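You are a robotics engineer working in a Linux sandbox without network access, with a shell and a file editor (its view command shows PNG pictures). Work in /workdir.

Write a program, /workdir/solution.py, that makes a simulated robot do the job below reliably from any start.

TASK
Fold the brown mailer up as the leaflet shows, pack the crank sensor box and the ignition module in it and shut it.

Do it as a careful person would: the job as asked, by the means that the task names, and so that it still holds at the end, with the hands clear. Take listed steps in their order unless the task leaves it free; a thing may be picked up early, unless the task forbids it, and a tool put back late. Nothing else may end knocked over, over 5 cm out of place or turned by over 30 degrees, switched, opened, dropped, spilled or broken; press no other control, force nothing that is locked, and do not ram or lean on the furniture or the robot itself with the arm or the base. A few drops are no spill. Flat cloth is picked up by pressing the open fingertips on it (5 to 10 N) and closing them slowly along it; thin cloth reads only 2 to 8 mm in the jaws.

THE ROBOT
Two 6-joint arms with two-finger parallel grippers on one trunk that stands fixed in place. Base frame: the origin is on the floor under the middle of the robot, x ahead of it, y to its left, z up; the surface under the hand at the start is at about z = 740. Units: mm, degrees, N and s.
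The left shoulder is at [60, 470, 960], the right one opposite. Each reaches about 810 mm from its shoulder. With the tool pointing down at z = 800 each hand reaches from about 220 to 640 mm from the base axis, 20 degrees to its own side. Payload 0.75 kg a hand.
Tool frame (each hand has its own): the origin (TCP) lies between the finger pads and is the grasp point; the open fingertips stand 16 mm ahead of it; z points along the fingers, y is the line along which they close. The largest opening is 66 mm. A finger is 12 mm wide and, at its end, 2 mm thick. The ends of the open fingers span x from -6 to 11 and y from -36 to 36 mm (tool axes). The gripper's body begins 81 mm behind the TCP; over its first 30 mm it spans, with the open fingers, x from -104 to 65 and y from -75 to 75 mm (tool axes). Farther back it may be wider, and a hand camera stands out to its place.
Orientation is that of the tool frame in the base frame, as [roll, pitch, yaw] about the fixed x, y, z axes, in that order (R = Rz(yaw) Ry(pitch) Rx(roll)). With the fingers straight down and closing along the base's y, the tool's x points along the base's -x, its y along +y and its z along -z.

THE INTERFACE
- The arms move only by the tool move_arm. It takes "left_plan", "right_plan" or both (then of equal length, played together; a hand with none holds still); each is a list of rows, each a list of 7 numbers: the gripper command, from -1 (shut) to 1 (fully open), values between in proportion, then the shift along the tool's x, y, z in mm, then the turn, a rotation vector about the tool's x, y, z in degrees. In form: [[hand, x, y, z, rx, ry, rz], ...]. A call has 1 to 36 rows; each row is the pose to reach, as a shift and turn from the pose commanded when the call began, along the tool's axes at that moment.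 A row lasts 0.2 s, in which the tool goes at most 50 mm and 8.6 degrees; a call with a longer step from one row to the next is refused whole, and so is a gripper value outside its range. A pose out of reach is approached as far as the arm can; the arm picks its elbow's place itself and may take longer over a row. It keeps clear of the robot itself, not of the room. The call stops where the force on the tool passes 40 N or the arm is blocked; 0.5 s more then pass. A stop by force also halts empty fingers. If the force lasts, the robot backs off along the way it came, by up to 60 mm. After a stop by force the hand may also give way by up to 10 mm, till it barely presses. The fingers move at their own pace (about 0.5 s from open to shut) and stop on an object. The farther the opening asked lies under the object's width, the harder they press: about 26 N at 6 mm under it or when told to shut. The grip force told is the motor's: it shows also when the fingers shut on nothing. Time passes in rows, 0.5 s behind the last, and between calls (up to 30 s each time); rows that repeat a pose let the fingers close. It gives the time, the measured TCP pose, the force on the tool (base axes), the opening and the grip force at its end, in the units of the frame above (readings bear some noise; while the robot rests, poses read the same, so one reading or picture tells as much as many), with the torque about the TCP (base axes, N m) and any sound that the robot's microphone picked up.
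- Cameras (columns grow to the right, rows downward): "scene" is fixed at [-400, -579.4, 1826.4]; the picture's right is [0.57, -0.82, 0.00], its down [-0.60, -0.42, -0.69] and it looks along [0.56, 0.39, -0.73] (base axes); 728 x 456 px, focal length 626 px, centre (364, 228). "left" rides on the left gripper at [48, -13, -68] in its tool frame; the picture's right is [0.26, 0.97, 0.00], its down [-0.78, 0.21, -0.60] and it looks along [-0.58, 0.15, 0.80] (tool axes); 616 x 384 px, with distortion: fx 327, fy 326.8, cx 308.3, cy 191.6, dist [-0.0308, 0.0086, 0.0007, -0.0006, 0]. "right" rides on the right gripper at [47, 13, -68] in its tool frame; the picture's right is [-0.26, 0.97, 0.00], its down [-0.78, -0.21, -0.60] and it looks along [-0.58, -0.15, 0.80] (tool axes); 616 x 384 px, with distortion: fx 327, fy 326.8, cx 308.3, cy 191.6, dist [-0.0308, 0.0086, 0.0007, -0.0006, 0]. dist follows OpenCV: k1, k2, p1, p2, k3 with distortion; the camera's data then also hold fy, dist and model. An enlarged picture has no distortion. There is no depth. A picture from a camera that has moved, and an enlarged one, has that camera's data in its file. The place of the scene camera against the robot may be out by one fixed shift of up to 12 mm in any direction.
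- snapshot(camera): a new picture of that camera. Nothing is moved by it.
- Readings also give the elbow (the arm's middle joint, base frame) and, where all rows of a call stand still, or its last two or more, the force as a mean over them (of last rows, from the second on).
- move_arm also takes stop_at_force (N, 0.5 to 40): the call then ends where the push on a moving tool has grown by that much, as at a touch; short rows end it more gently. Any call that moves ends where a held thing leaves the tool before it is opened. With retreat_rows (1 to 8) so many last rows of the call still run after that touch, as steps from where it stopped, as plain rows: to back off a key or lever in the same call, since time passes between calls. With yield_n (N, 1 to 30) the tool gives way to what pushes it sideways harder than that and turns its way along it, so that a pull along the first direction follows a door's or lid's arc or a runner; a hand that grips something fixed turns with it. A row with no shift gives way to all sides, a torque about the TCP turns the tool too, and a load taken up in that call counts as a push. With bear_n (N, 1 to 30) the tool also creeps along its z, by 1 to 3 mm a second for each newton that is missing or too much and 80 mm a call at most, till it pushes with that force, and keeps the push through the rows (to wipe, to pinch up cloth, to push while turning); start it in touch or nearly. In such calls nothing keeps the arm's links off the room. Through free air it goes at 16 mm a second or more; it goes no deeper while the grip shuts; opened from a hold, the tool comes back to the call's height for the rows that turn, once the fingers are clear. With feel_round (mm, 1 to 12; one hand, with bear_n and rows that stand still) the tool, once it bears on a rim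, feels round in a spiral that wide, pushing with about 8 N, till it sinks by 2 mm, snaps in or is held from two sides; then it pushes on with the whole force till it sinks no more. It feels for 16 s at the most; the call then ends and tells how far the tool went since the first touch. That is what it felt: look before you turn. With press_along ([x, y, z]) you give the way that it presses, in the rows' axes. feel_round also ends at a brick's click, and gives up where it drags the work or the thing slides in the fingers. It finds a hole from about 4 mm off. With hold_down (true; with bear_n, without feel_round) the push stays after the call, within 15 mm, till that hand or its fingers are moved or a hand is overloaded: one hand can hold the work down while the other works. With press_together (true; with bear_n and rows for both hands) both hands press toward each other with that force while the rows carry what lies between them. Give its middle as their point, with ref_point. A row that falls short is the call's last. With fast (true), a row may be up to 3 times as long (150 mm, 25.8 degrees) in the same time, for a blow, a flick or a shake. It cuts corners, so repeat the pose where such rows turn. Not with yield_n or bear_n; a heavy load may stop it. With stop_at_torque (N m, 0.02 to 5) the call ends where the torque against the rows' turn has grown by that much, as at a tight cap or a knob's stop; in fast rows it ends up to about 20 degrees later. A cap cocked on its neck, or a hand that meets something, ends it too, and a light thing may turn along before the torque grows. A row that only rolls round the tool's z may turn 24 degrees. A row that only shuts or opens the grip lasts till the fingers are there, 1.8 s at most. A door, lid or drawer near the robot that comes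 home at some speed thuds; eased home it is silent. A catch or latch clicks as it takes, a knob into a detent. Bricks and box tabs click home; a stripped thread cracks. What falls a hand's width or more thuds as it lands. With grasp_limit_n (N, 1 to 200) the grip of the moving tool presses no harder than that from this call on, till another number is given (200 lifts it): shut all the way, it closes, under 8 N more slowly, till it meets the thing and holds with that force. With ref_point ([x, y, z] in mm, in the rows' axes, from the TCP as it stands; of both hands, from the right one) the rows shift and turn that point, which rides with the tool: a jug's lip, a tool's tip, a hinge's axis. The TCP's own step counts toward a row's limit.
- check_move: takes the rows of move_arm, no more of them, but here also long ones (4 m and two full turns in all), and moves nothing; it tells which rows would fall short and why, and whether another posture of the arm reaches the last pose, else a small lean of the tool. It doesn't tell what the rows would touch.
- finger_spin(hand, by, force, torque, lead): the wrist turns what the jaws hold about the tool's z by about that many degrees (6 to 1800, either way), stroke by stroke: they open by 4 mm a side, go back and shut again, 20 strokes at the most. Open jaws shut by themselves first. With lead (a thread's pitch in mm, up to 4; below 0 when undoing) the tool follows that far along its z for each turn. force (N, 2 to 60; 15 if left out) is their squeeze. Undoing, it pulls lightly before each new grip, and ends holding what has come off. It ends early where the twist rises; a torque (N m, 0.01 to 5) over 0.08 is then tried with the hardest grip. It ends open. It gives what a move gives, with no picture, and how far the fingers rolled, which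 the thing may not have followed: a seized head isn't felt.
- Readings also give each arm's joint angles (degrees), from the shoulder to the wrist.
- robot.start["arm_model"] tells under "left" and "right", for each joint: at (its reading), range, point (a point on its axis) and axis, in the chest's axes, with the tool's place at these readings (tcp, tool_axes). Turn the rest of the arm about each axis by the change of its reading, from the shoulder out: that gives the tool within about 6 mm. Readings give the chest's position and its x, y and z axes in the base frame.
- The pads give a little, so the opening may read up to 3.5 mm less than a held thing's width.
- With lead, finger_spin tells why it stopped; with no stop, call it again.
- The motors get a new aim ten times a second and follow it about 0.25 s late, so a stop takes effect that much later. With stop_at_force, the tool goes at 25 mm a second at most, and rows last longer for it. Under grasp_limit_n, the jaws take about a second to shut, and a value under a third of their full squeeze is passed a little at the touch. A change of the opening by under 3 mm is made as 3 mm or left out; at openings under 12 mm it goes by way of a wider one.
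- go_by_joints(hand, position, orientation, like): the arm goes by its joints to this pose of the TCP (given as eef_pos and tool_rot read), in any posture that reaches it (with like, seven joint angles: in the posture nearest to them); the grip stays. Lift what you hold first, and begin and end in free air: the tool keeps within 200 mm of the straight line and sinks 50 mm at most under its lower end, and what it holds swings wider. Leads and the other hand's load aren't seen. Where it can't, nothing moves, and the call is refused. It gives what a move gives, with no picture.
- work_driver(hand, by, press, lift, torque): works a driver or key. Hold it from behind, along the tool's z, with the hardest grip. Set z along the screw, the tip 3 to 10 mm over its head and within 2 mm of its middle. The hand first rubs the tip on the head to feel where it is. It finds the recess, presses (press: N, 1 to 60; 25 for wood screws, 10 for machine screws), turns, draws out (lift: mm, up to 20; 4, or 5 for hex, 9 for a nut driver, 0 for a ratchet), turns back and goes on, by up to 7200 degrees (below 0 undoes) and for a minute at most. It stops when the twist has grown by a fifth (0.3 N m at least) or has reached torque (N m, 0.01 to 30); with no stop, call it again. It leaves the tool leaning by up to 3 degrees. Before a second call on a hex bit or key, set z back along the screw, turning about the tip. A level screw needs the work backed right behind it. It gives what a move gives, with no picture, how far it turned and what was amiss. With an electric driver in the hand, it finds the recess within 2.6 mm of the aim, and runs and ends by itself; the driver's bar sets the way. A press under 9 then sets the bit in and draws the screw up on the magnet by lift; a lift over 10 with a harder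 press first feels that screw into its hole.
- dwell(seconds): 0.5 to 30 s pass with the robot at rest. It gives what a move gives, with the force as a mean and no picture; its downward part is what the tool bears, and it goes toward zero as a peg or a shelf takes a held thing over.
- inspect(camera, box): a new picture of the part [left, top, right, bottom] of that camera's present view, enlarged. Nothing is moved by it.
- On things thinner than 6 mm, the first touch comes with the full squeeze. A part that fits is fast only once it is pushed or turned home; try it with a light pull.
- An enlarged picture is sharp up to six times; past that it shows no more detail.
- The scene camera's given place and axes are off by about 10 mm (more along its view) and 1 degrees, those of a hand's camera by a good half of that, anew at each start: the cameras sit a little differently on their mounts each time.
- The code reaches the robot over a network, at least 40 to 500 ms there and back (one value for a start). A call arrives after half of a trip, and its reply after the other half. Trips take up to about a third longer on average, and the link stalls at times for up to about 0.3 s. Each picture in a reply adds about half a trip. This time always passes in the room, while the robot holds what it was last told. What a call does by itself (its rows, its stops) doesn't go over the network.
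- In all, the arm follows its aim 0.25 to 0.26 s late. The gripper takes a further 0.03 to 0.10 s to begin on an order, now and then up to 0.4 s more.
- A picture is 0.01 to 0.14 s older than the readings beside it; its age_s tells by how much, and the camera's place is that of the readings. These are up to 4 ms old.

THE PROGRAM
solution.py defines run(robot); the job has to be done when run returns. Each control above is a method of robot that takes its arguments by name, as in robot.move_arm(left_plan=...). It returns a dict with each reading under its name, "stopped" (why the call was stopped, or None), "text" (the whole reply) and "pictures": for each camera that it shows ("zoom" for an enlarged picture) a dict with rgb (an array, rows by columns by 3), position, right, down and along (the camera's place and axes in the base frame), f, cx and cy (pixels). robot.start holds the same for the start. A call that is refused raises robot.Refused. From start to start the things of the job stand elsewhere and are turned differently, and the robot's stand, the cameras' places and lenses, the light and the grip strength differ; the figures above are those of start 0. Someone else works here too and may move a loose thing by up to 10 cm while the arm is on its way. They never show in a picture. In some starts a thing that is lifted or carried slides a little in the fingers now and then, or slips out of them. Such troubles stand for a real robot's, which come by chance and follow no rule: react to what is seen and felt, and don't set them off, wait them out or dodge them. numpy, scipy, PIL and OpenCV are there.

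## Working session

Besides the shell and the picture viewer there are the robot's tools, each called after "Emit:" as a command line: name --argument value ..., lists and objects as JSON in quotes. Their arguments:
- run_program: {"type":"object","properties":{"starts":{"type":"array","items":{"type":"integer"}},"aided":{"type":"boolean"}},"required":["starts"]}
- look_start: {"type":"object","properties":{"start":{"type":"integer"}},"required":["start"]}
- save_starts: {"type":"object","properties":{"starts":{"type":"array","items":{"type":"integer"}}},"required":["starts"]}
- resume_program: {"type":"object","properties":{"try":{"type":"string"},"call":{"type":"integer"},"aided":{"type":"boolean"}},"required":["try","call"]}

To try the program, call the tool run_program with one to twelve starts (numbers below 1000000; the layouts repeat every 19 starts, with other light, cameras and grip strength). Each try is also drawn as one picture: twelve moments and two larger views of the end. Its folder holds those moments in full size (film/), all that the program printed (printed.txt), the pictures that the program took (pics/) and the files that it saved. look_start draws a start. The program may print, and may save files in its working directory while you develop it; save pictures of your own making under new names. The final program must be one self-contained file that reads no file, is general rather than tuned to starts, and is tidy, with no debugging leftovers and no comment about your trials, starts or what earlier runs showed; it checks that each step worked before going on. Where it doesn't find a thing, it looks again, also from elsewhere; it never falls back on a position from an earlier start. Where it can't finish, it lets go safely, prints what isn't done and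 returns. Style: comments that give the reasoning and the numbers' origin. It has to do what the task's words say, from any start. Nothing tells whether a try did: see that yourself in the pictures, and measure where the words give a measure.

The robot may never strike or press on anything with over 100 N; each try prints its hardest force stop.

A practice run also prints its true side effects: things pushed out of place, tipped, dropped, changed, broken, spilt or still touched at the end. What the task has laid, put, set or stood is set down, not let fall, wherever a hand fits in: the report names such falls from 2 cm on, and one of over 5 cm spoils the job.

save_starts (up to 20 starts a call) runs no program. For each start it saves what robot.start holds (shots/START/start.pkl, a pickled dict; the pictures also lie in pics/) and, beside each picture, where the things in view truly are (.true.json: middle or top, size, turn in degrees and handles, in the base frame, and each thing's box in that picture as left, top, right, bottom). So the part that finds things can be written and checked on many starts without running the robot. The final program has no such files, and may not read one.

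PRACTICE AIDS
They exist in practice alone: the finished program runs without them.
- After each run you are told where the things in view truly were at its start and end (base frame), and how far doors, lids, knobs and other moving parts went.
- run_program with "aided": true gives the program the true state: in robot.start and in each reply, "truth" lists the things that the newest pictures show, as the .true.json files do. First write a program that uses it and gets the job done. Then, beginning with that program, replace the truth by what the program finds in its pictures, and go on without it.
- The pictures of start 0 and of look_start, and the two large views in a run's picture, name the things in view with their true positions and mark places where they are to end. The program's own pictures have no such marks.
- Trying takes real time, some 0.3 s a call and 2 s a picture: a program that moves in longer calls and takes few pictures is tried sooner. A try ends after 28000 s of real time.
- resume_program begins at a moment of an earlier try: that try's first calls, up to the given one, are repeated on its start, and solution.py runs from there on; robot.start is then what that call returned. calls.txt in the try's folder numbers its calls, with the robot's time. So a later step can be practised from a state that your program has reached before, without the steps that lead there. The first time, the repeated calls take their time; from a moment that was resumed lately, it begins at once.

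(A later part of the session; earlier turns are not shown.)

```bash
cd /workdir; cat dev/ops.py
```

```text
def fin(R,w,d): return R[:,1]*np.sign(R[:,1]@d)*(w/2+.3)
def short(G,*ns): return ' '.join(f"{''.join(w[0] for w in n.split()).upper()}={G.now(n,np.nan):.0f}" for n in ns)
def hold(G,h,p,R,w,F=25):
    p=A(*p,0)[:3]; G.go(**{h:(p+UP*14,R,w)}); G.settle(h); G.go(**{h:(p+UP*5,)},step=5); G.press(h,(0,0,-F)); G.st('hold',(h,))
def unhold(G,h,z=100):
    G.press(h,(0,0,0),1); G.go(**{h:(G.des[h][0]+UP*z,)})
def edge_fold(G,h,names,c,out,r,R,top,push,w=66,push0=None):
    low=fin(R,w,out); c=A(*c)-low; along=np.cross(UP,out); push0=push0 or push
    def st(t):
        p=G.tip(h)[0]-c; F=G.WR.T@G.force(h); a=np.arctan2(p[2],p@out); print(f"  {t:6s} r={np.hypot(p@out,p[2]):.1f} a={np.degrees(a):.1f} {short(G,*names)} x={p@along:.1f} Fr={F@out*np.cos(a)+F[2]*np.sin(a):.1f} Fl={F@along:.1f}",G.ang().split('/')[0]); return np.hypot(p@out,p[2])
    G.go(**{h:(c+out*(r+9)+UP*25,R,w,Z3)}); G.go(**{h:(c+out*(r+9)+UP*8,)}); G.settle(h)
    G.go(**{h:[(c+out*(r+7)+UP*-1,),(None,None,None,-3*UP)]},step=3)
    G.go(**{h:[(c+out*(r-1)+UP*-1,),(None,None,None,-out*push0-4*UP)]},step=2); st('edge')
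    for seg in(np.r_[np.arange(0,22,1),np.arange(22,41,1.5)],np.arange(42,top+1,3)):
        W=[]
        for a in seg:
            p,d=arc(c,out,r-1.5,a,1); W.append((p,None,None,-d*np.interp(a,[2,7,25,60],[push0,push,push,push*.6])))
        G.go(**{h:W})
        if st(f'a{a}')<r-10: break
    G.go(**{h:(p+d*15,None,None,Z3)},step=5); st('free'); return G.now(names[-1])>8
def facept(c,out,r,a,R,w,L=13):
    """tip pose so that the outer finger's inner face holds a panel at angle a"""
    face=np.degrees(np.arcsin(-R[2,2]))-5
    e=arc(c,out,r,a,3)[0]-L*arc(c,out,r,max(a,face))[1]; e[2]=max(e[2],1)
    return (e-fin(R,w,out),R,w)
X=A(1,0,0); Y=A(0,1,0)
def about(c,M,p): return A(*c)+M@(A(*p)-A(*c))
def start12(robot):
    G=Ctl(Count(robot),DQ12,(349,-57.7,740),rz(3.05))
    G.jump('left',(30,500,250),aim(0,90,0)); G.jump('right',(30,-300,250),aim(0,90,0)); G.snap('scene'); return G
def retrack(G):
    """true base pose from the hinge pivots"""
    T=G.truth(); P={'front wall':(-54,0),'back wall':(54,0),'left outer wall':(0,93.3),'right outer wall':(0,-93.3)}
    ks=[k for k in P if k in T]; a=np.array([P[k] for k in ks]+[(0,0)]); b=np.array([T[k]['pivot'][:2] for k in ks]+[T['brown mailer']['centre'][:2]])
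    za=(a-a.mean(0))@[1,1j]; zb=(b-b.mean(0))@[1,1j]; yaw=np.degrees(np.angle((zb*za.conj()).sum())); WR=rz(yaw); Wp=A(*(b.mean(0)-WR[:2,:2]@a.mean(0)),740)
    print('  retrack',G.WR.T@(Wp-G.Wp),round(yaw-to_rpy(G.WR)[2],1))
    for h in SIGN:
        p,R,w=G.des[h]; G.des[h]=(WR.T@(G.Wp+G.WR@p-Wp),WR.T@G.WR@R,w); G.F[h]=WR.T@G.WR@G.F[h]
    G.Wp,G.WR=Wp,WR
def lift(G,h,name,c,out,r,R,push,T,segs,w=66,rate=1):
    low=fin(R,w,out); c=A(*c)-low; along=np.cross(UP,out); o=''
    def st():
        p=G.tip(h)[0]-c; F=G.WR.T@G.force(h); return f" [r{np.hypot(p@out,p[2]):.0f} a{np.degrees(np.arctan2(p[2]+1.5,p@out)):.1f} c{G.now(name):.1f} x{p@along:.0f} F{F@out:.0f},{F[2]:.0f}]",np.hypot(p@out,p[2])
    G.go(**{h:(c+out*(r+9)+UP*20,R,w,Z3)}); G.go(**{h:(c+out*(r+9)+UP*8,)}); G.settle(h)
    G.go(**{h:[(c+out*(r+5)+UP*-1,),(None,None,None,-2*UP),(c+out*(r-2)+UP*-1,),(None,None,None,-out*min(push,10)-2*UP)]},step=3); o+=st()[0]; a0=0
    for a1 in segs:
        W=[]
        for a in np.arange(a0+rate,a1+.01,rate):
            p,d=arc(c,out,r-2.5,a,1); W.append((p,None,None,-d*np.interp(a,[1,6],[min(push,10),push])+np.cross(along,d)*-T*min(1,a/10)))
        G.go(**{h:W}); a0=a1; t,rr=st(); o+=t
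        if rr<r-9: break
    G.go(**{h:(p+d*15,None,None,Z3)},step=8); print(name,'push',push,o,'rest',G.now(name),G.ang().split()[0]); return G.now(name)>4
I=np.interp
def lower(tip,R,w=66,d=-UP): return (A(*tip)-fin(R,w,d),R,w)
def drag(G,h,cx,cy,yaw,F=10):
    G.press(h,(0,0,-F),1); p,R=G.tip(h); M=G.WR.T@rz(yaw); goal=G.WR.T@(A(cx,cy,740)-G.Wp)+M@p; goalR=M@R; goal[2]=G.des[h][0][2]; ep=Z3; ea=0
    for i in range(4):
        G.go(**{h:(goal+ep,rz(ea)@goalR)},step=12,turn=3); p,R=G.tip(h); e=(goal-p)*A(1,1,0); a=logr(goalR@R.T)[2]; print('  drag',e,round(a,1),G.ang().split()[0])
        if np.linalg.norm(e)<3 and abs(a)<1: break
        ep=ep+e; ea+=a
    G.go(**{h:(A(p[0],p[1],goal[2]),rz(-a)@goalR)}); retrack(G)
FC=A(-54,0,1.5); BC=A(54,0,1.5)
def stage1(G):
    h='right'; R=aim(90,80,90)
    G.jump('left',(150,60,120),aim(-55,50,0)); G.jump('right',(181,-150,120),R)
    hold(G,'left',(175,30),aim(-55,50,0),66,28)
    if not lift(G,h,'right lid wing',(181,-82,1.5),-Y,53.5,R,18,4,(60,),rate=1.7): return
    G.go(right=[lower((181,-160,25),aim(90,60,90)),lower((181,-150,8),aim(90,32,90)),lower((181,-135,2),aim(90,30,90)),lower((181,-102,2),aim(90,30,90))],step=15)
    unhold(G,'left',40); Rh=aim(-90,90,90); G.go(left=[((60,40,50),aim(-70,70,40)),((-88,0,30),Rh)]); hold(G,'left',(-88,0),Rh,66,13)
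    def F(a,c): return lower(about(c,ry(-a),(181,I(a,[0,20],[-102,-92]),3)),aim(90,I(a,[0,15,40],[30,15,6]),90-.85*a),66,ry(-a)@-UP)
    G.go(right=[F(a,FC) for a in(2,5,10,20,30,40,50,60,69)],step=15); G.st('rise')
    G.go(right=[F(a,FC) for a in(55,45,35,27)],step=20); unhold(G,'left',60)
    G.go(right=[F(a,FC) for a in(20,10,5,0)],step=15); G.st('down',(h,)); retrack(G)
    Rh=aim(-90,43,0); G.go(left=((-32,80,60),Rh,30)); hold(G,'left',(-32,76),Rh,30,22)
    G.go(right=[F(a,BC) for a in(2,5,10,20,30,40,50,60,70,80,90,100)]+[(F(114,BC)[0],F(100,BC)[1])],step=15); G.wait(5); G.st('bw')
    G.go(right=[F(a,BC) for a in(100,90,80,70,60,50)],step=20); G.go(right=(G.des[h][0]-Y*70,)); G.st('bw rest',(h,))
    unhold(G,'left',60); retrack(G)
def shift(G,h,at,R,cx,cy,F=16):
    for i in range(3):
        d=G.WR.T@(A(cx,cy,740)-G.Wp)
        if np.linalg.norm(d)<8: break
        hold(G,h,at,R,66,F); G.go(**{h:(G.des[h][0]+d*1.15,)},step=10); G.press(h,(0,0,0),1); G.go(**{h:(G.tip(h)[0]+UP*30,)}); G.snap('scene'); retrack(G)
class Count:
    def __init__(s,r): s.r=r; s.n=0; s.start=r.start; s.Refused=r.Refused
    def __getattr__(s,k):
        def f(**kw): s.n+=1; return getattr(s.r,k)(**kw)
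        return f
KEEP='cmd g o bias des qd was F Wp WR'.split()
def _mark(G,name): pickle.dump(({k:getattr(G,k) for k in KEEP},G.r.n),open(f'state_{name}.pkl','wb')); print('MARK',name,G.r.n)
Ctl.mark=_mark
def resume(robot,run,name):
    G=Ctl(Count(robot),DQ12,(349,-57.7,740),rz(3.05)); S,G.r.n=pickle.load(open(f'/workdir/runs/{run}/state_{name}.pkl','rb')); G.__dict__.update(S)
    if type(robot).__name__=='Fake':
        for h in SIGN: robot.set(h,*G.cmd[h],G.qd[h])
        G.last=robot.rep()
    G.snap('scene'); G.wait(.5); return G
HAND={1:'left',-1:'right'}; SIDE={1:'left ',-1:'right '}
def _wait(G,t): G.note(G.r.dwell(seconds=t))
Ctl.wait=_wait
def hold_side(G,sd,F=28):
    R=aim(-90*sd,50,0); G.jump(HAND[sd],(0,sd*175,90),R); hold(G,HAND[sd],(0,sd*152),R,66,F)
def backwall(G):
    h='right'
    def P(a,y=None,r=None):
        R=aim(I(a,[50,100,130,145],[90,105,110,125]),I(a,[50,100,145],[12,25,60]),35)
        return (about(BC,ry(-a),(54+(r or I(a,[110,130],[118,54])),y or I(a,[95,115,125,142],[-90,-75,-50,0]),-1)),R,0)
    a=G.now('back wall')-10; G.jump(h,A(60,-200,130),P(a)[1]); G.go(right=[P(a,-170),P(a)])
    G.go(right=[P(b) for b in np.r_[np.linspace(a,110,8),np.linspace(114,142,9)]],step=15); G.st('bw2',(h,))
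    n=arc(Z3,X,0,150,1)[0]; G.go(right=[(*P(b),-n*F) for b,F in((145,7),(148,15),(150,23))]); G.wait(8); G.st('bw3',(h,))
    G.go(right=[(*P(b,y,54),Z3) for b,y in zip(np.linspace(140,90,8),np.linspace(-1,-70,8))]+[P(74,-75,60),P(68,-170,75)],step=15); G.st('bw rest',(h,))
def frontwall(G):
    h='right'
    def P(a): return arc(FC,-X,I(a,[50,100],[55,57]),a,I(a,[36,70,100],[11,6,2]))[0],aim(0,I(a,[40,90,148],[78,55,58]),0),50
    R=P(30)[1]; G.jump(h,(-110,-170,130),R); G.go(right=[((-122,0,110),R,50),((-122,0,20),)])
    G.go(right=[P(a) for a in np.linspace(36,140,14)],step=15); G.st('fw2',(h,))
    n=arc(Z3,-X,0,150,1)[0]; G.go(right=[(*P(b),-n*F) for b,F in((145,7),(150,14),(153,20))]); G.wait(8); G.st('fw3',(h,))
    G.go(right=[(*P(b),Z3) for b in np.linspace(140,75,9)]+[((-85,0,70),),((-85,-170,120),)],step=15); G.st('fw rest',(h,))
def ears(G,sd):
    h=HAND[sd]; R=aim(-90*sd,27,0); z=24; G.jump(h,(-60,sd*190,80),R)
    for sx in(-1,1):
        def P(e):
            d=A(-sx*np.sin(np.radians(e)),sd*np.cos(np.radians(e)),0); n=A(sx*np.cos(np.radians(e)),sd*np.sin(np.radians(e)),0)
            p=A(sx*54,sd*89.8,z)+34*d+n*I(e,[-20,0,30,60],[8,8,5,2.5]); w=min(48,abs(p[0]-sx*54)+I(e,[90,125,158],[14,11,3])) if e>90 else I(e,[0,70],[30,48])
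            return p-fin(R,w,-sx*X),R,w
        p=P(-30)[0]; G.go(**{h:[(A(p[0],sd*165,z),R,30)]}); G.settle(h); G.go(**{h:[(p,)]+[P(e) for e in np.arange(-15,91,15)]},step=10); G.st('ear90',(h,))
        G.go(**{h:[P(e) for e in(105,120,135,148,158)]},step=10); G.wait(3); G.st('ear',(h,))
        G.go(**{h:[P(e) for e in(140,120,100,85)]+[(P(80)[0]+Y*sd*70,)]},step=15); G.st('ear rest',(h,))

def place(G,cx,cy,yaw,pts={'left':(0,193),'right':(0,-193)},F=12):
    Rs={'left':aim(-90,90,0),'right':aim(90,90,0)}
    for h in SIGN: G.jump(h,(*pts[h],70),Rs[h])
    for k in range(3):
        d=G.WR.T@(A(cx,cy,740)-G.Wp); M=G.WR.T@rz(yaw); print('place',d,logr(M)[2].round(1))
        if np.linalg.norm(d)<6 and abs(logr(M)[2])<2: break
        G.go(**{h:(A(*pts[h],12),Rs[h],66) for h in SIGN}); G.settle(*SIGN,tol=2)
        G.go(**{h:[(A(*pts[h],3),),(None,None,None,-F*UP),(None,)] for h in SIGN},step=5)
        goal={h:(d+M@G.tip(h)[0])*A(1,1,0)+3*UP for h in SIGN}; lead={h:Z3 for h in SIGN}
        for i in range(4):
            G.go(**{h:(goal[h]+lead[h],M@Rs[h]) for h in SIGN},step=12,turn=3); e={h:(goal[h]-G.tip(h)[0])*A(1,1,0) for h in SIGN}; print('   ',e,G.ang().split()[0])
            if max(map(np.linalg.norm,e.values()))<3: break
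            for h in SIGN: lead[h]=lead[h]+e[h]
        G.go(**{h:[(goal[h]-e[h],),(None,None,None,Z3),(goal[h]-e[h]+UP*50,)] for h in SIGN}); G.snap('scene'); retrack(G)
def RS(sd,p,lean): return aim(-90*sd,p,-90*sd)@ry(-lean)
def stat(G,h,d,t): print(f'  {t} tip={G.tip(h)[0]+fin(G.tip(h)[1],G.last[h+"_gripper_width"],d)} F={np.round(G.WR.T@G.force(h))} w={G.last[h+"_gripper_width"]}',G.ang(),[v for k,v in G.last.items() if 'sound' in k or 'hear' in k] or '')
def side_lift(G,sd):
    h=HAND[sd]; out=sd*Y; R=RS(sd,80,0); c=A(0,sd*93.3,1.5); low=fin(R,66,out); st=lambda t: stat(G,h,out-UP,t)
    r=130; G.jump(h,c+out*(r+9)+UP*80-low,R); G.go(**{h:(c+out*(r+9)+UP*8-low,R,66)}); G.settle(h)
    G.go(**{h:[(c+out*(r+5)-UP-low,),(None,None,None,-2*UP),(c+out*(r-2)-UP-low,),(None,None,None,-out*10-2*UP)]},step=3); st('edge')
    def W(a):
        p,d=arc(c,out,r-I(a,[0,12,25,45,90],[2.5,4,9,16,30]),a,1); Ra=RS(sd,I(a,[25,60,90],[80,55,40]),0)
        return p-fin(Ra,66,out),Ra,66,-d*I(a,[0,5,25,55],[10,12,10,0])
    for seg in(np.arange(1,16,1),np.arange(17,41,2),np.arange(43,71,3),np.arange(73,98,4)): G.go(**{h:[W(a) for a in seg]}); st(f'a{seg[-1]}')
    G.wait(3); G.go(**{h:[W(a)[:3]+(Z3,) for a in(85,70,55,42)]+[(W(42)[0]+out*80,)]},step=15); st('rest')
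def side_roll(G,sd):
    h=HAND[sd]; out=sd*Y; st=lambda t: stat(G,h,out-UP,t)
    def V(p,w,y,z): R=RS(sd,p,I(p,[55,85],[0,20])); return A(0,sd*y,z)-fin(R,w,out-UP),R,w
    G.go(**{h:[V(24,66,260,40),V(24,40,230,20)]}); st('v0')
    for seg in([(24,40,160,20),(22,66,135,20),(22,66,115,28),(25,66,97,35)],[(40,66,97,35),(60,66,97,35)],[(75,60,97,35),(85,45,97,25)],[(90,25,97,20)],[(90,12,96,18)],[(90,3,95,18)]):
        r=G.go(**{h:[V(*v) for v in seg]},step=10,turn=4,hold=1); st(str(seg[-1]))
        if r['stopped']: return
    G.go(**{h:(None,None,30)},hold=2); G.go(**{h:(G.des[h][0]+UP*70,)}); st('done')
def hold_floor(G,sd):
    h=HAND[sd]; R=aim(0,80,180); p=A(-4,sd*34,3); G.jump(h,(-60,sd*190,130),R); G.go(**{h:[((-28,sd*34,110),R,20),(p-R[:,2]*60,)]}); hold(G,h,p[:2],R,20,22)
def leave_floor(G,sd):
    h=HAND[sd]; G.press(h,(0,0,0),1); G.go(**{h:[((-28,sd*34,110),),((-60,sd*190,130),)]})

def overbend(G,h,P,c,out,top=149.5):
    n=arc(Z3,out,0,150,1)[0]
    for F in(6,12,17,21,25,28,31):
        G.go(**{h:(*P(146),-n*F)},hold=1); p=G.tip(h)[0]-c; a=np.degrees(np.arctan2(p[2],p@out))+3; 
        if a>top: break
    print(f'   F{F} a={a:.1f}',G.ang()); G.go(**{h:(*P(146),-n*max(F-8,3))}); G.wait(8)
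def backwall(G):
    h='right'
    def P(a,y=None,r=None):
        R=aim(I(a,[50,100,130,145],[90,105,110,125]),I(a,[50,100,145],[12,25,60]),35)
        return (about(BC,ry(-a),(54+(r or I(a,[110,130],[118,54])),y or I(a,[95,115,125,142],[-90,-75,-50,0]),-1)),R,0)
    a=G.now('back wall')-10; G.jump(h,A(60,-200,130),P(a)[1]); G.go(right=[P(a,-170),P(a)])
    G.go(right=[P(b) for b in np.r_[np.linspace(a,110,8),np.linspace(114,142,9)]],step=15); G.st('bw2',(h,))
    overbend(G,h,P,BC,X); G.st('bw3',(h,))
    G.go(right=[(*P(b,y,54),Z3) for b,y in zip(np.linspace(140,90,8),np.linspace(-1,-70,8))]+[P(74,-75,60),P(68,-170,75)],step=15); G.st('bw rest',(h,))
def frontwall(G):
    h='right'
    def P(a): return arc(FC,-X,I(a,[50,100],[55,57]),a,I(a,[36,70,100],[11,6,2]))[0],aim(0,I(a,[40,90,148],[78,55,58]),0),50
    R=P(30)[1]; G.jump(h,(-110,-170,130),R); G.go(right=[((-122,0,110),R,50),((-122,0,20),)])
    G.go(right=[P(a) for a in np.linspace(36,140,14)],step=15); G.st('fw2',(h,))
    overbend(G,h,P,FC,-X); G.st('fw3',(h,))
    G.go(right=[(*P(b),Z3) for b in np.linspace(140,75,9)]+[((-85,0,70),),((-85,-170,120),)],step=15); G.st('fw rest',(h,))
def earpt(sx,sd,e,z,off,r=34):
    s,c=np.sin(np.radians(e)),np.cos(np.radians(e)); return A(sx*(54-r*s+off*c),sd*(89.8+r*c+off*s),z)
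def ears(G,sd,dbg=None):
    h=HAND[sd]; R=aim(-90*sd,35,0); R2=aim(-90*sd,27,0); G.jump(h,(-60,sd*190,80),R)
    for sx in(-1,1):
        def P1(e): w=I(e,[-40,10,60,100],[60,40,20,12]); return earpt(sx,sd,e,14,I(e,[-40,0,60],[8,4,2]),I(e,[-40,0],[42,36]))-fin(R,w,sx*X),R,w
        def P2(e,gap=16): p=earpt(sx,sd,e,23,2.5); w=abs(p[0]-sx*54)+gap; return p-fin(R2,w,-sx*X),R2,w
        p=P1(-40)[0]; G.go(**{h:[(A(p[0],sd*160,20),R,60)]}); G.settle(h); G.go(**{h:[(p,)]+[P1(e) for e in np.arange(-20,111,13)]},step=10); G.st('ear1',(h,))
        p,_,w=P2(35); G.go(**{h:[P1(e) for e in(95,80,65,50)]+[(P1(50)[0]+Y*sd*20,),(p+Y*sd*15,R2,w),(p,)]},step=15); G.st('ear1 rest',(h,))
        G.go(**{h:[P2(e) for e in(48,62,76,90,105,120)]},step=10); G.st('ear120',(h,)); G.go(**{h:[P2(122,7),P2(128,3),P2(138,2),P2(148,1),P2(158,1)]},step=10); G.wait(4); G.st('ear2',(h,))
        G.go(**{h:[P2(140,1),P2(125,1),P2(115,2),P2(105,6),P2(90),P2(80)]+[(P2(80)[0]+Y*sd*70,)]},step=15); G.st('ear rest',(h,))
    G.go(**{h:(A(0,sd*175,90),)})
def seat(G,sd):
    h=HAND[sd]; R=aim(-90*sd,40,0); G.go(**{h:[(A(0,sd*130,85),R,44),(A(0,sd*85,72),)]}); G.settle(h)
    G.go(**{h:[(A(0,sd*85,55),),(None,None,None,-6*UP)]},step=5,hold=1); G.st('seat',(h,))
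    G.go(**{h:[(A(0,sd*85,58),None,None,Z3),(A(0,sd*87,75),),(A(0,sd*175,100),)]},step=12); G.st('seated',(h,))
def VS(sd,p,w,y,z,lean=0): R=RS(sd,p,lean); return A(0,sd*y,z)-fin(R,w,sd*Y-UP),R,w
def liftpt(a,t): a,t=np.radians([a,a+t]); return 93.3+66*np.cos(a)+37*np.cos(t)+2*np.sin(t),1.5+66*np.sin(a)+37*np.sin(t)-2*np.cos(t)
def side_lift(G,sd):
    h=HAND[sd]; out=sd*Y; R=RS(sd,80,0); c=A(0,sd*93.3,1.5); low=fin(R,66,out); st=lambda t: stat(G,h,out-UP,t)
    r=130; G.jump(h,c+out*(r+9)+UP*80-low,R); G.go(**{h:(c+out*(r+9)+UP*8-low,R,66)}); G.settle(h)
    G.go(**{h:[(c+out*(r+5)-UP-low,),(None,None,None,-2*UP),(c+out*(r-2)-UP-low,),(None,None,None,-out*10-2*UP)]},step=3); st('edge')
    def W(a):
        p,d=arc(c,out,r-I(a,[0,12,25,45,90],[2.5,4,9,16,30]),a,1)
        return p-low,R,66,-d*I(a,[0,5,25,55],[10,12,10,0])
    for seg in(np.arange(1,16,1),np.arange(17,32,2)): G.go(**{h:[W(a) for a in seg]}); st(f'a{seg[-1]}')
    G.wait(2); G.go(**{h:[VS(sd,75,66,235,60)+(Z3,),VS(sd,30,66,245,25),VS(sd,30,66,240,8)]}); G.settle(h); st('curl')
    G.go(**{h:[VS(sd,30,66,232,5),VS(sd,30,50,196,5)]},step=12); st('under')
    L=lambda a: VS(sd,30,45,*liftpt(a,I(a,[0,15,85,94],[23,38,38,46])))
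    for seg in((0,5,10,20,30,40),(50,60,70,80,88,94)): G.go(**{h:[L(a) for a in seg]},step=15); st(f'L{seg[-1]}')
    G.wait(6); G.go(**{h:[L(a) for a in(85,70,55,45)]+[VS(sd,30,45,230,70)]},step=15); st('rest')
def hold_floor(G,sd):
    h=HAND[sd]; R=rx(-6*sd)@aim(0,80,180); p=A(-4,sd*38,3); G.jump(h,(-60,sd*190,130),R); G.go(**{h:[(p-R[:,2]*110,R,0),(p-R[:,2]*60,)]}); hold(G,h,p[:2],R,0,22)
def leave_floor(G,sd):
    h=HAND[sd]; G.press(h,(0,0,0),1); p,R,w=G.des[h]; G.go(**{h:[(p-R[:,2]*110,),((-60,sd*190,130),)]})
def snd(G): return [l for l in G.last['text'].split('\n') if 'click' in l or 'sound' in l or 'hear' in l] or ''
def rollpt(sd,s,zo=None):
    a=np.radians(s); d=I(s,[30,90,125,150,180],[27,33,40,45,50]); b=np.radians(s-I(s,[30,125,180],[5,5,8])); yi=93.3-d*np.sin(b)+2*np.cos(a); zi=64.5+d*np.cos(b)+2*np.sin(a)
    zo=min(45,zi-I(s,[125,180],[6,0])); yo=95.3; w=np.hypot(yo-yi,zi-zo)-.6; p=np.degrees(np.arctan2(yo-yi,zi-zo))
    return VS(sd,p,w,yo,zo,I(p,[50,80],[0,23]))+(-UP*I(s,[100,150],[0,5]),)
def side_roll(G,sd):
    h=HAND[sd]; out=sd*Y; st=lambda t: (stat(G,h,out-UP,t),snd(G) and print(snd(G)))
    G.go(**{h:[VS(sd,24,66,260,40),VS(sd,24,40,230,25)]})
    for seg in([VS(sd,24,40,160,25),VS(sd,20,50,135,28),VS(sd,18,50,115,38),rollpt(sd,35)],[rollpt(sd,s) for s in(50,65,80,95)],[rollpt(sd,s) for s in(105,115,125)],[rollpt(sd,s) for s in(135,145,155)],[rollpt(sd,s) for s in(162,170)],[rollpt(sd,s) for s in(175,180)]):
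        r=G.go(**{h:seg},step=10,turn=4,hold=1); st(f'w{seg[-1][2]:.0f}')
        if r['stopped']: return
    G.go(**{h:(None,None,2)},hold=2); st('sq')
    G.go(**{h:(None,None,24,Z3)},hold=2); st('open'); G.go(**{h:(G.des[h][0]+UP*70,)}); st('done')

def hold_top(G,sd,F=20):
    R=aim(-90*sd,55,0); G.jump(HAND[sd],(-15,sd*120,130),R); hold(G,HAND[sd],(-15,sd*90,64),R,30,F)
def upright(G,sd,sx):
    h=HAND[sd]; R=aim(-90*sd,27,0); P=lambda x,y:(A(sx*x,sd*y,45),R,0)
    G.go(**{h:[P(85,125),P(85,78)]}); G.go(**{h:[P(66,78),P(56,78)]},step=4,hold=1); G.st('up',(h,)); G.go(**{h:[P(70,78),P(70,125)]},step=12); G.st('up rest',(h,))
def wang(G,h): G.snap(h); T=G.truth(G.lastpic); return {k:T[k]['now'] for k in T if 'wing' in k or k in('back wall','lid')}
def unwing(G,twists):
    h='right'; R=aim(90,18,0); c=A(54,-82,125); G.jump(h,(48,-190,145),R)
    for t in twists:
        y=-70 if t==0 else -94
        G.go(**{h:[(A(48,-150,135),R,50),(A(52,y,125),)]}); G.go(**{h:(None,None,0)},hold=2)
        if t: G.go(**{h:[(about(c,rz(a),(54,y,125)),rz(a)@R) for a in np.linspace(0,t,5)]})
        G.wait(6); print('twist',t,wang(G,h))
        if t: G.go(**{h:[(about(c,rz(a),(54,y,125)),rz(a)@R) for a in np.linspace(t,0,5)]})
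        G.go(**{h:(None,None,50)},hold=2); G.go(**{h:(A(48,-170,125),)}); print('  rest',wang(G,h))
def side_roll(G,sd):
    h=HAND[sd]; out=sd*Y; st=lambda t: (stat(G,h,out-UP,t),snd(G) and print(snd(G)))
    G.go(**{h:[VS(sd,24,66,260,40),VS(sd,24,40,230,25)]})
    for seg in([VS(sd,24,40,160,25),VS(sd,20,50,135,28),VS(sd,18,50,115,38)]+[rollpt(sd,s) for s in(35,50,65,80,95)],[rollpt(sd,s) for s in(105,115,125,135,145,152)]):
        r=G.go(**{h:seg},step=10,turn=4,hold=1); st(f'w{seg[-1][2]:.0f}')
        if r['stopped']: return
    def C(p,z,F=0): R=RS(sd,p,23); return A(0,sd*90,z),R,None,-F*UP
    G.go(**{h:VS(sd,94,26,95.3,24,23)+(Z3,)},turn=4,hold=1); st('p94')
    G.go(**{h:(VS(sd,94,10,95.3,24,23)[0],None,0)},hold=2); st('sq')
    if G.last[h+'_gripper_width']>12: G.go(**{h:[C(85,24),C(94,24)]},turn=2,hold=1); st('rock')
    G.go(**{h:C(92,24)},hold=3,grasp_limit_n=7); st('light')
    G.go(**{h:C(92,10,8)},step=3,hold=1); st('down')
    G.go(**{h:(None,None,26,Z3)},hold=2,grasp_limit_n=200); G.go(**{h:(G.des[h][0]+UP*70,)}); st('done')
def item(G,name):
    t=G.truth()[name]; return G.WR.T@(A(*t['centre'])-G.Wp)*A(1,1,0),t['yaw']-to_rpy(G.WR)[2]
def best_down(G,h,p,yaw):
    c=[aim(yaw+k,90,0) for k in(0,180)]
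    def cost(R):
        try: return abs(G.motor(h,A(*p),R,A(50,10,90,0,60,0))[5])
        except ValueError: return 1e3
    return min(c,key=cost)
def pick(G,h,name,z=5):
    p,yaw=item(G,name); R=best_down(G,h,p,yaw); G.jump(h,p+UP*110,R); G.go(**{h:(p+UP*35,R,66)}); G.settle(h); G.go(**{h:(p+UP*z,)},step=10); G.settle(h)
    G.go(**{h:(None,None,0)},hold=3,grasp_limit_n=8); G.st('grip',(h,)); print(G.last[h+'_gripper_force']); G.go(**{h:(p+UP*100,)}); G.st('lifted',(h,))
def put(G,h,p,R,z=5,gap=10):
    G.go(**{h:(p+UP*(z+15),R)}); G.settle(h); G.go(**{h:(p+UP*(z-1),)},step=5,hold=1); G.st('down',(h,))
    G.go(**{h:(None,None,G.last[h+'_gripper_width']+gap)},hold=2,grasp_limit_n=200); G.go(**{h:(p-R[:,2]*100,)})
def park(G,h,name,p):
    pick(G,h,name); R0=G.des[h][1]; R=min((aim(k,90,0) for k in(0,180)),key=lambda R:np.linalg.norm(logr(R0.T@R))); G.go(**{h:(A(*p,100),R)}); put(G,h,A(*p,0),R)
def pick(G,h,name,z=4,N=16):
    p,yaw=item(G,name); R=best_down(G,h,p,yaw); G.jump(h,p+UP*110,R); G.go(**{h:(p+UP*35,R,66)}); G.settle(h); G.go(**{h:(p+UP*z,)},step=10)
    G.go(**{h:(None,None,0)},hold=5,grasp_limit_n=N); G.st('grip',(h,)); print(G.last[h+'_gripper_force']); G.go(**{h:(p+UP*15,)},step=4); G.go(**{h:(p+UP*100,)}); G.wait(1); G.st('lifted',(h,)); print(G.last[h+'_gripper_force'],G.truth().get(name))
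    assert G.last[h+'_gripper_width']>40 or type(G.r.r).__name__=='Fake'
def pick(G,h,name,z=6,N=16,pitch=90,spin=0):
    p,yaw=item(G,name)
    def cost(R):
        try: return abs(G.motor(h,p,R,A(50,10,90,0,60,0))[5])
        except ValueError: return 1e3
    R=min((aim(yaw+k,pitch,spin) for k in(0,180)),key=cost) if pitch==90 else aim((yaw+90)%180-90,pitch,spin)
    G.jump(h,p+UP*110,R); G.go(**{h:(p+UP*35,R,66)}); G.settle(h); G.go(**{h:(p+UP*z,)},step=10)
    G.go(**{h:(None,None,0)},hold=5,grasp_limit_n=N); G.go(**{h:(p+UP*15,)},step=4); G.go(**{h:(p+UP*110,)}); G.st('lifted',(h,)); print(G.last[h+'_gripper_force'],G.truth().get(name))
    assert G.last[h+'_gripper_width']>40 or type(G.r.r).__name__=='Fake'
def pack(G,sd,name,N):
    h=HAND[sd]; R=aim(0,76,180); pick(G,h,name,6,N,76,180); p=A(2.5,sd*28,0)
    G.go(**{h:[(A(-70,sd*200,110),R),(A(-30,sd*28,100),),(p+UP*85,)]}); G.settle(h); G.go(**{h:(p+UP*20,)},step=12); G.settle(h)
    G.go(**{h:(p+UP*8,)},step=4,hold=1); G.st('in',(h,)); G.go(**{h:(None,None,G.last[h+'_gripper_width']+7)},hold=2,grasp_limit_n=200)
    G.go(**{h:[(p+UP*85,),(A(-50,sd*28,110),),(A(-70,sd*220,130),)]}); G.snap('scene'); t=G.truth(G.lastpic).get(name); print(t and (G.WR.T@(A(*t['centre'])-G.Wp),t['yaw'],t['tilt']))
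def hold_top(G,sd,F=20,x=-18,w=44):
    R=aim(-90*sd,42,0); G.jump(HAND[sd],(x,sd*125,130),R); hold(G,HAND[sd],(x,sd*91,64),R,w,F)
LH=A(54,0,64.5)
def lidpt(phi,s,off=0): f=np.radians(phi); return LH+s*A(-np.cos(f),0,np.sin(f))+off*A(np.sin(f),0,np.cos(f))
def flappt(phi,t,r,off=0): return lidpt(phi,104.6)+lidpt(phi-t,r,off)-LH
def tuckpose(sd,t,w,y=68,phi=91): return flappt(phi,t,33)+Y*sd*y,rz(sd*I(t,[45,100],[0,13]))@ry(phi-90-t)@aim(-90*sd,0,180),w
def tuck(G,sd,top=115):
    h=HAND[sd]; P=lambda *a: tuckpose(sd,*a); G.jump(h,P(0,50,170)[0],P(0,50)[1]); G.go(**{h:P(0,50,110)}); G.settle(h); G.go(**{h:P(0,50)}); G.go(**{h:P(0,0)},hold=2); G.st('pinch',(h,))
    for seg in((5,10,20,30),(45,60,75,90),(105,top)): G.go(**{h:[P(t,0) for t in seg]},turn=5); G.st(f't{seg[-1]}',(h,))
    G.wait(5); G.go(**{h:[P(t,0) for t in(105,90,top*.6)]}); G.go(**{h:P(top*.6,30)},hold=2); G.go(**{h:P(top*.6,30,180)}); G.st('tuck',(h,))
def wingpose(sd,e,gap=16):
    s,c=np.sin(np.radians(e)),np.cos(np.radians(e)); off=I(e,[-20,0,30,60],[9,9,5,2.5]); R=aim(-90*sd,27,0)
    r=I(e,[60,120],[45,40]); p=A(55-r*s+off*c,sd*(82+r*c+off*s),114); w=max(55-p[0],0)+gap; return p-fin(R,w,-X),R,w
def wing(G,sd,top=150):
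    h=HAND[sd]; P=lambda *a: wingpose(sd,*a); p,R,w=P(-25); G.jump(h,p+A(0,sd*70,20),R); G.go(**{h:(p+Y*sd*30,R,w)}); G.settle(h)
    G.go(**{h:[P(e) for e in np.arange(-25,48,12)]},step=7); G.st('w47',(h,)); G.go(**{h:[P(e) for e in np.arange(60,121,15)]},step=10); G.st('w120',(h,)); need(G,G.now(SIDE[sd]+'lid wing',120)>100); G.go(**{h:[P(122,7),P(128,3),P(138,2),P(top,1)]},step=10); G.wait(5); G.st('wtop',(h,))
    G.go(**{h:[P(135,1),P(120,2),P(105,6),P(90),P(75)]+[(P(75)[0]+Y*sd*70,)]},step=15); G.st('wing',(h,))
def straddle(phi,t,cap=75,r=30,a=35):
    lo=flappt(phi,t,r,2); hi=lidpt(phi,104.6-a,2); d=hi-lo; w=np.linalg.norm(d); pitch=min(I(phi,[40,80],[72,55]),90-np.degrees(np.arctan2(d[2],d[0])))
    R=aim(0,pitch,90); return lo-fin(R,w,-X),R,w
def lidpress(phi,pitch=80,w=66): R=aim(0,pitch,90); return lidpt(phi,69.6,2)-fin(R,w,X),R,w
def shut(G,h='right'):
    p,R,w=straddle(90,60); G.jump(h,p+A(-40,0,40),R); G.go(**{h:(p+UP*15,R,w)}); G.settle(h)
    for seg in([(90,60),(90,75),(88,88),(80,92),(70,95)],[(60,98),(50,102),(42,108),(36,112)],[(32,112),(27,112),(22,110)]):
        G.go(**{h:[straddle(*s) for s in seg]},step=8,hold=1); G.st(str(seg[-1]),(h,))
    G.see('enter',(0,0,70),110)
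    G.go(**{h:lidpress(21)},step=8); G.st('open',(h,)); G.go(**{h:[lidpress(f) for f in(15,10,5,0)]},step=5); G.st('down',(h,)); G.go(**{h:lidpress(-2)+(-12*UP,)}); G.wait(4); G.st('press',(h,)); print(snd(G))
    G.go(**{h:lidpress(10)+(Z3,)},step=5); G.go(**{h:(G.des[h][0]+UP*90,)}); G.st('off',(h,))
def hold_front(G,sd,F=22):
    h=HAND[-sd]; R=aim(0,38,0); G.jump(h,(-60,-sd*120,130),R); G.go(**{h:((-55,sd*35,100),R,40)}); hold(G,h,(-43,sd*35,60),R,40,F)
def leave_front(G,sd):
    h=HAND[-sd]; unhold(G,h,40); G.go(**{h:((-70,-sd*170,140),)})
def hold_front(G,sd,F=22):
    h=HAND[-sd]; R=aim(35*sd,42,0); G.jump(h,(-70,-sd*100,140),R); G.go(**{h:((-45,sd*80,100),R,0)}); hold(G,h,(-22,sd*90,63),R,0,F)
def leave_front(G,sd):
    h=HAND[-sd]; unhold(G,h,20); G.go(**{h:[((-55,sd*70,110),),((-80,-sd*170,140),)]})

def need(G,ok): assert ok or type(G.r.r).__name__=='Fake'
def hold_front(G,sd,F=22):
    h=HAND[-sd]; R=aim(30*sd,48,90*sd); G.jump(h,(-70,-sd*100,140),R); G.go(**{h:((-40,sd*80,100),R,0)}); hold(G,h,(-12,sd*91,63),R,0,F); need(G,G.tip(h)[0][2]>62)
```

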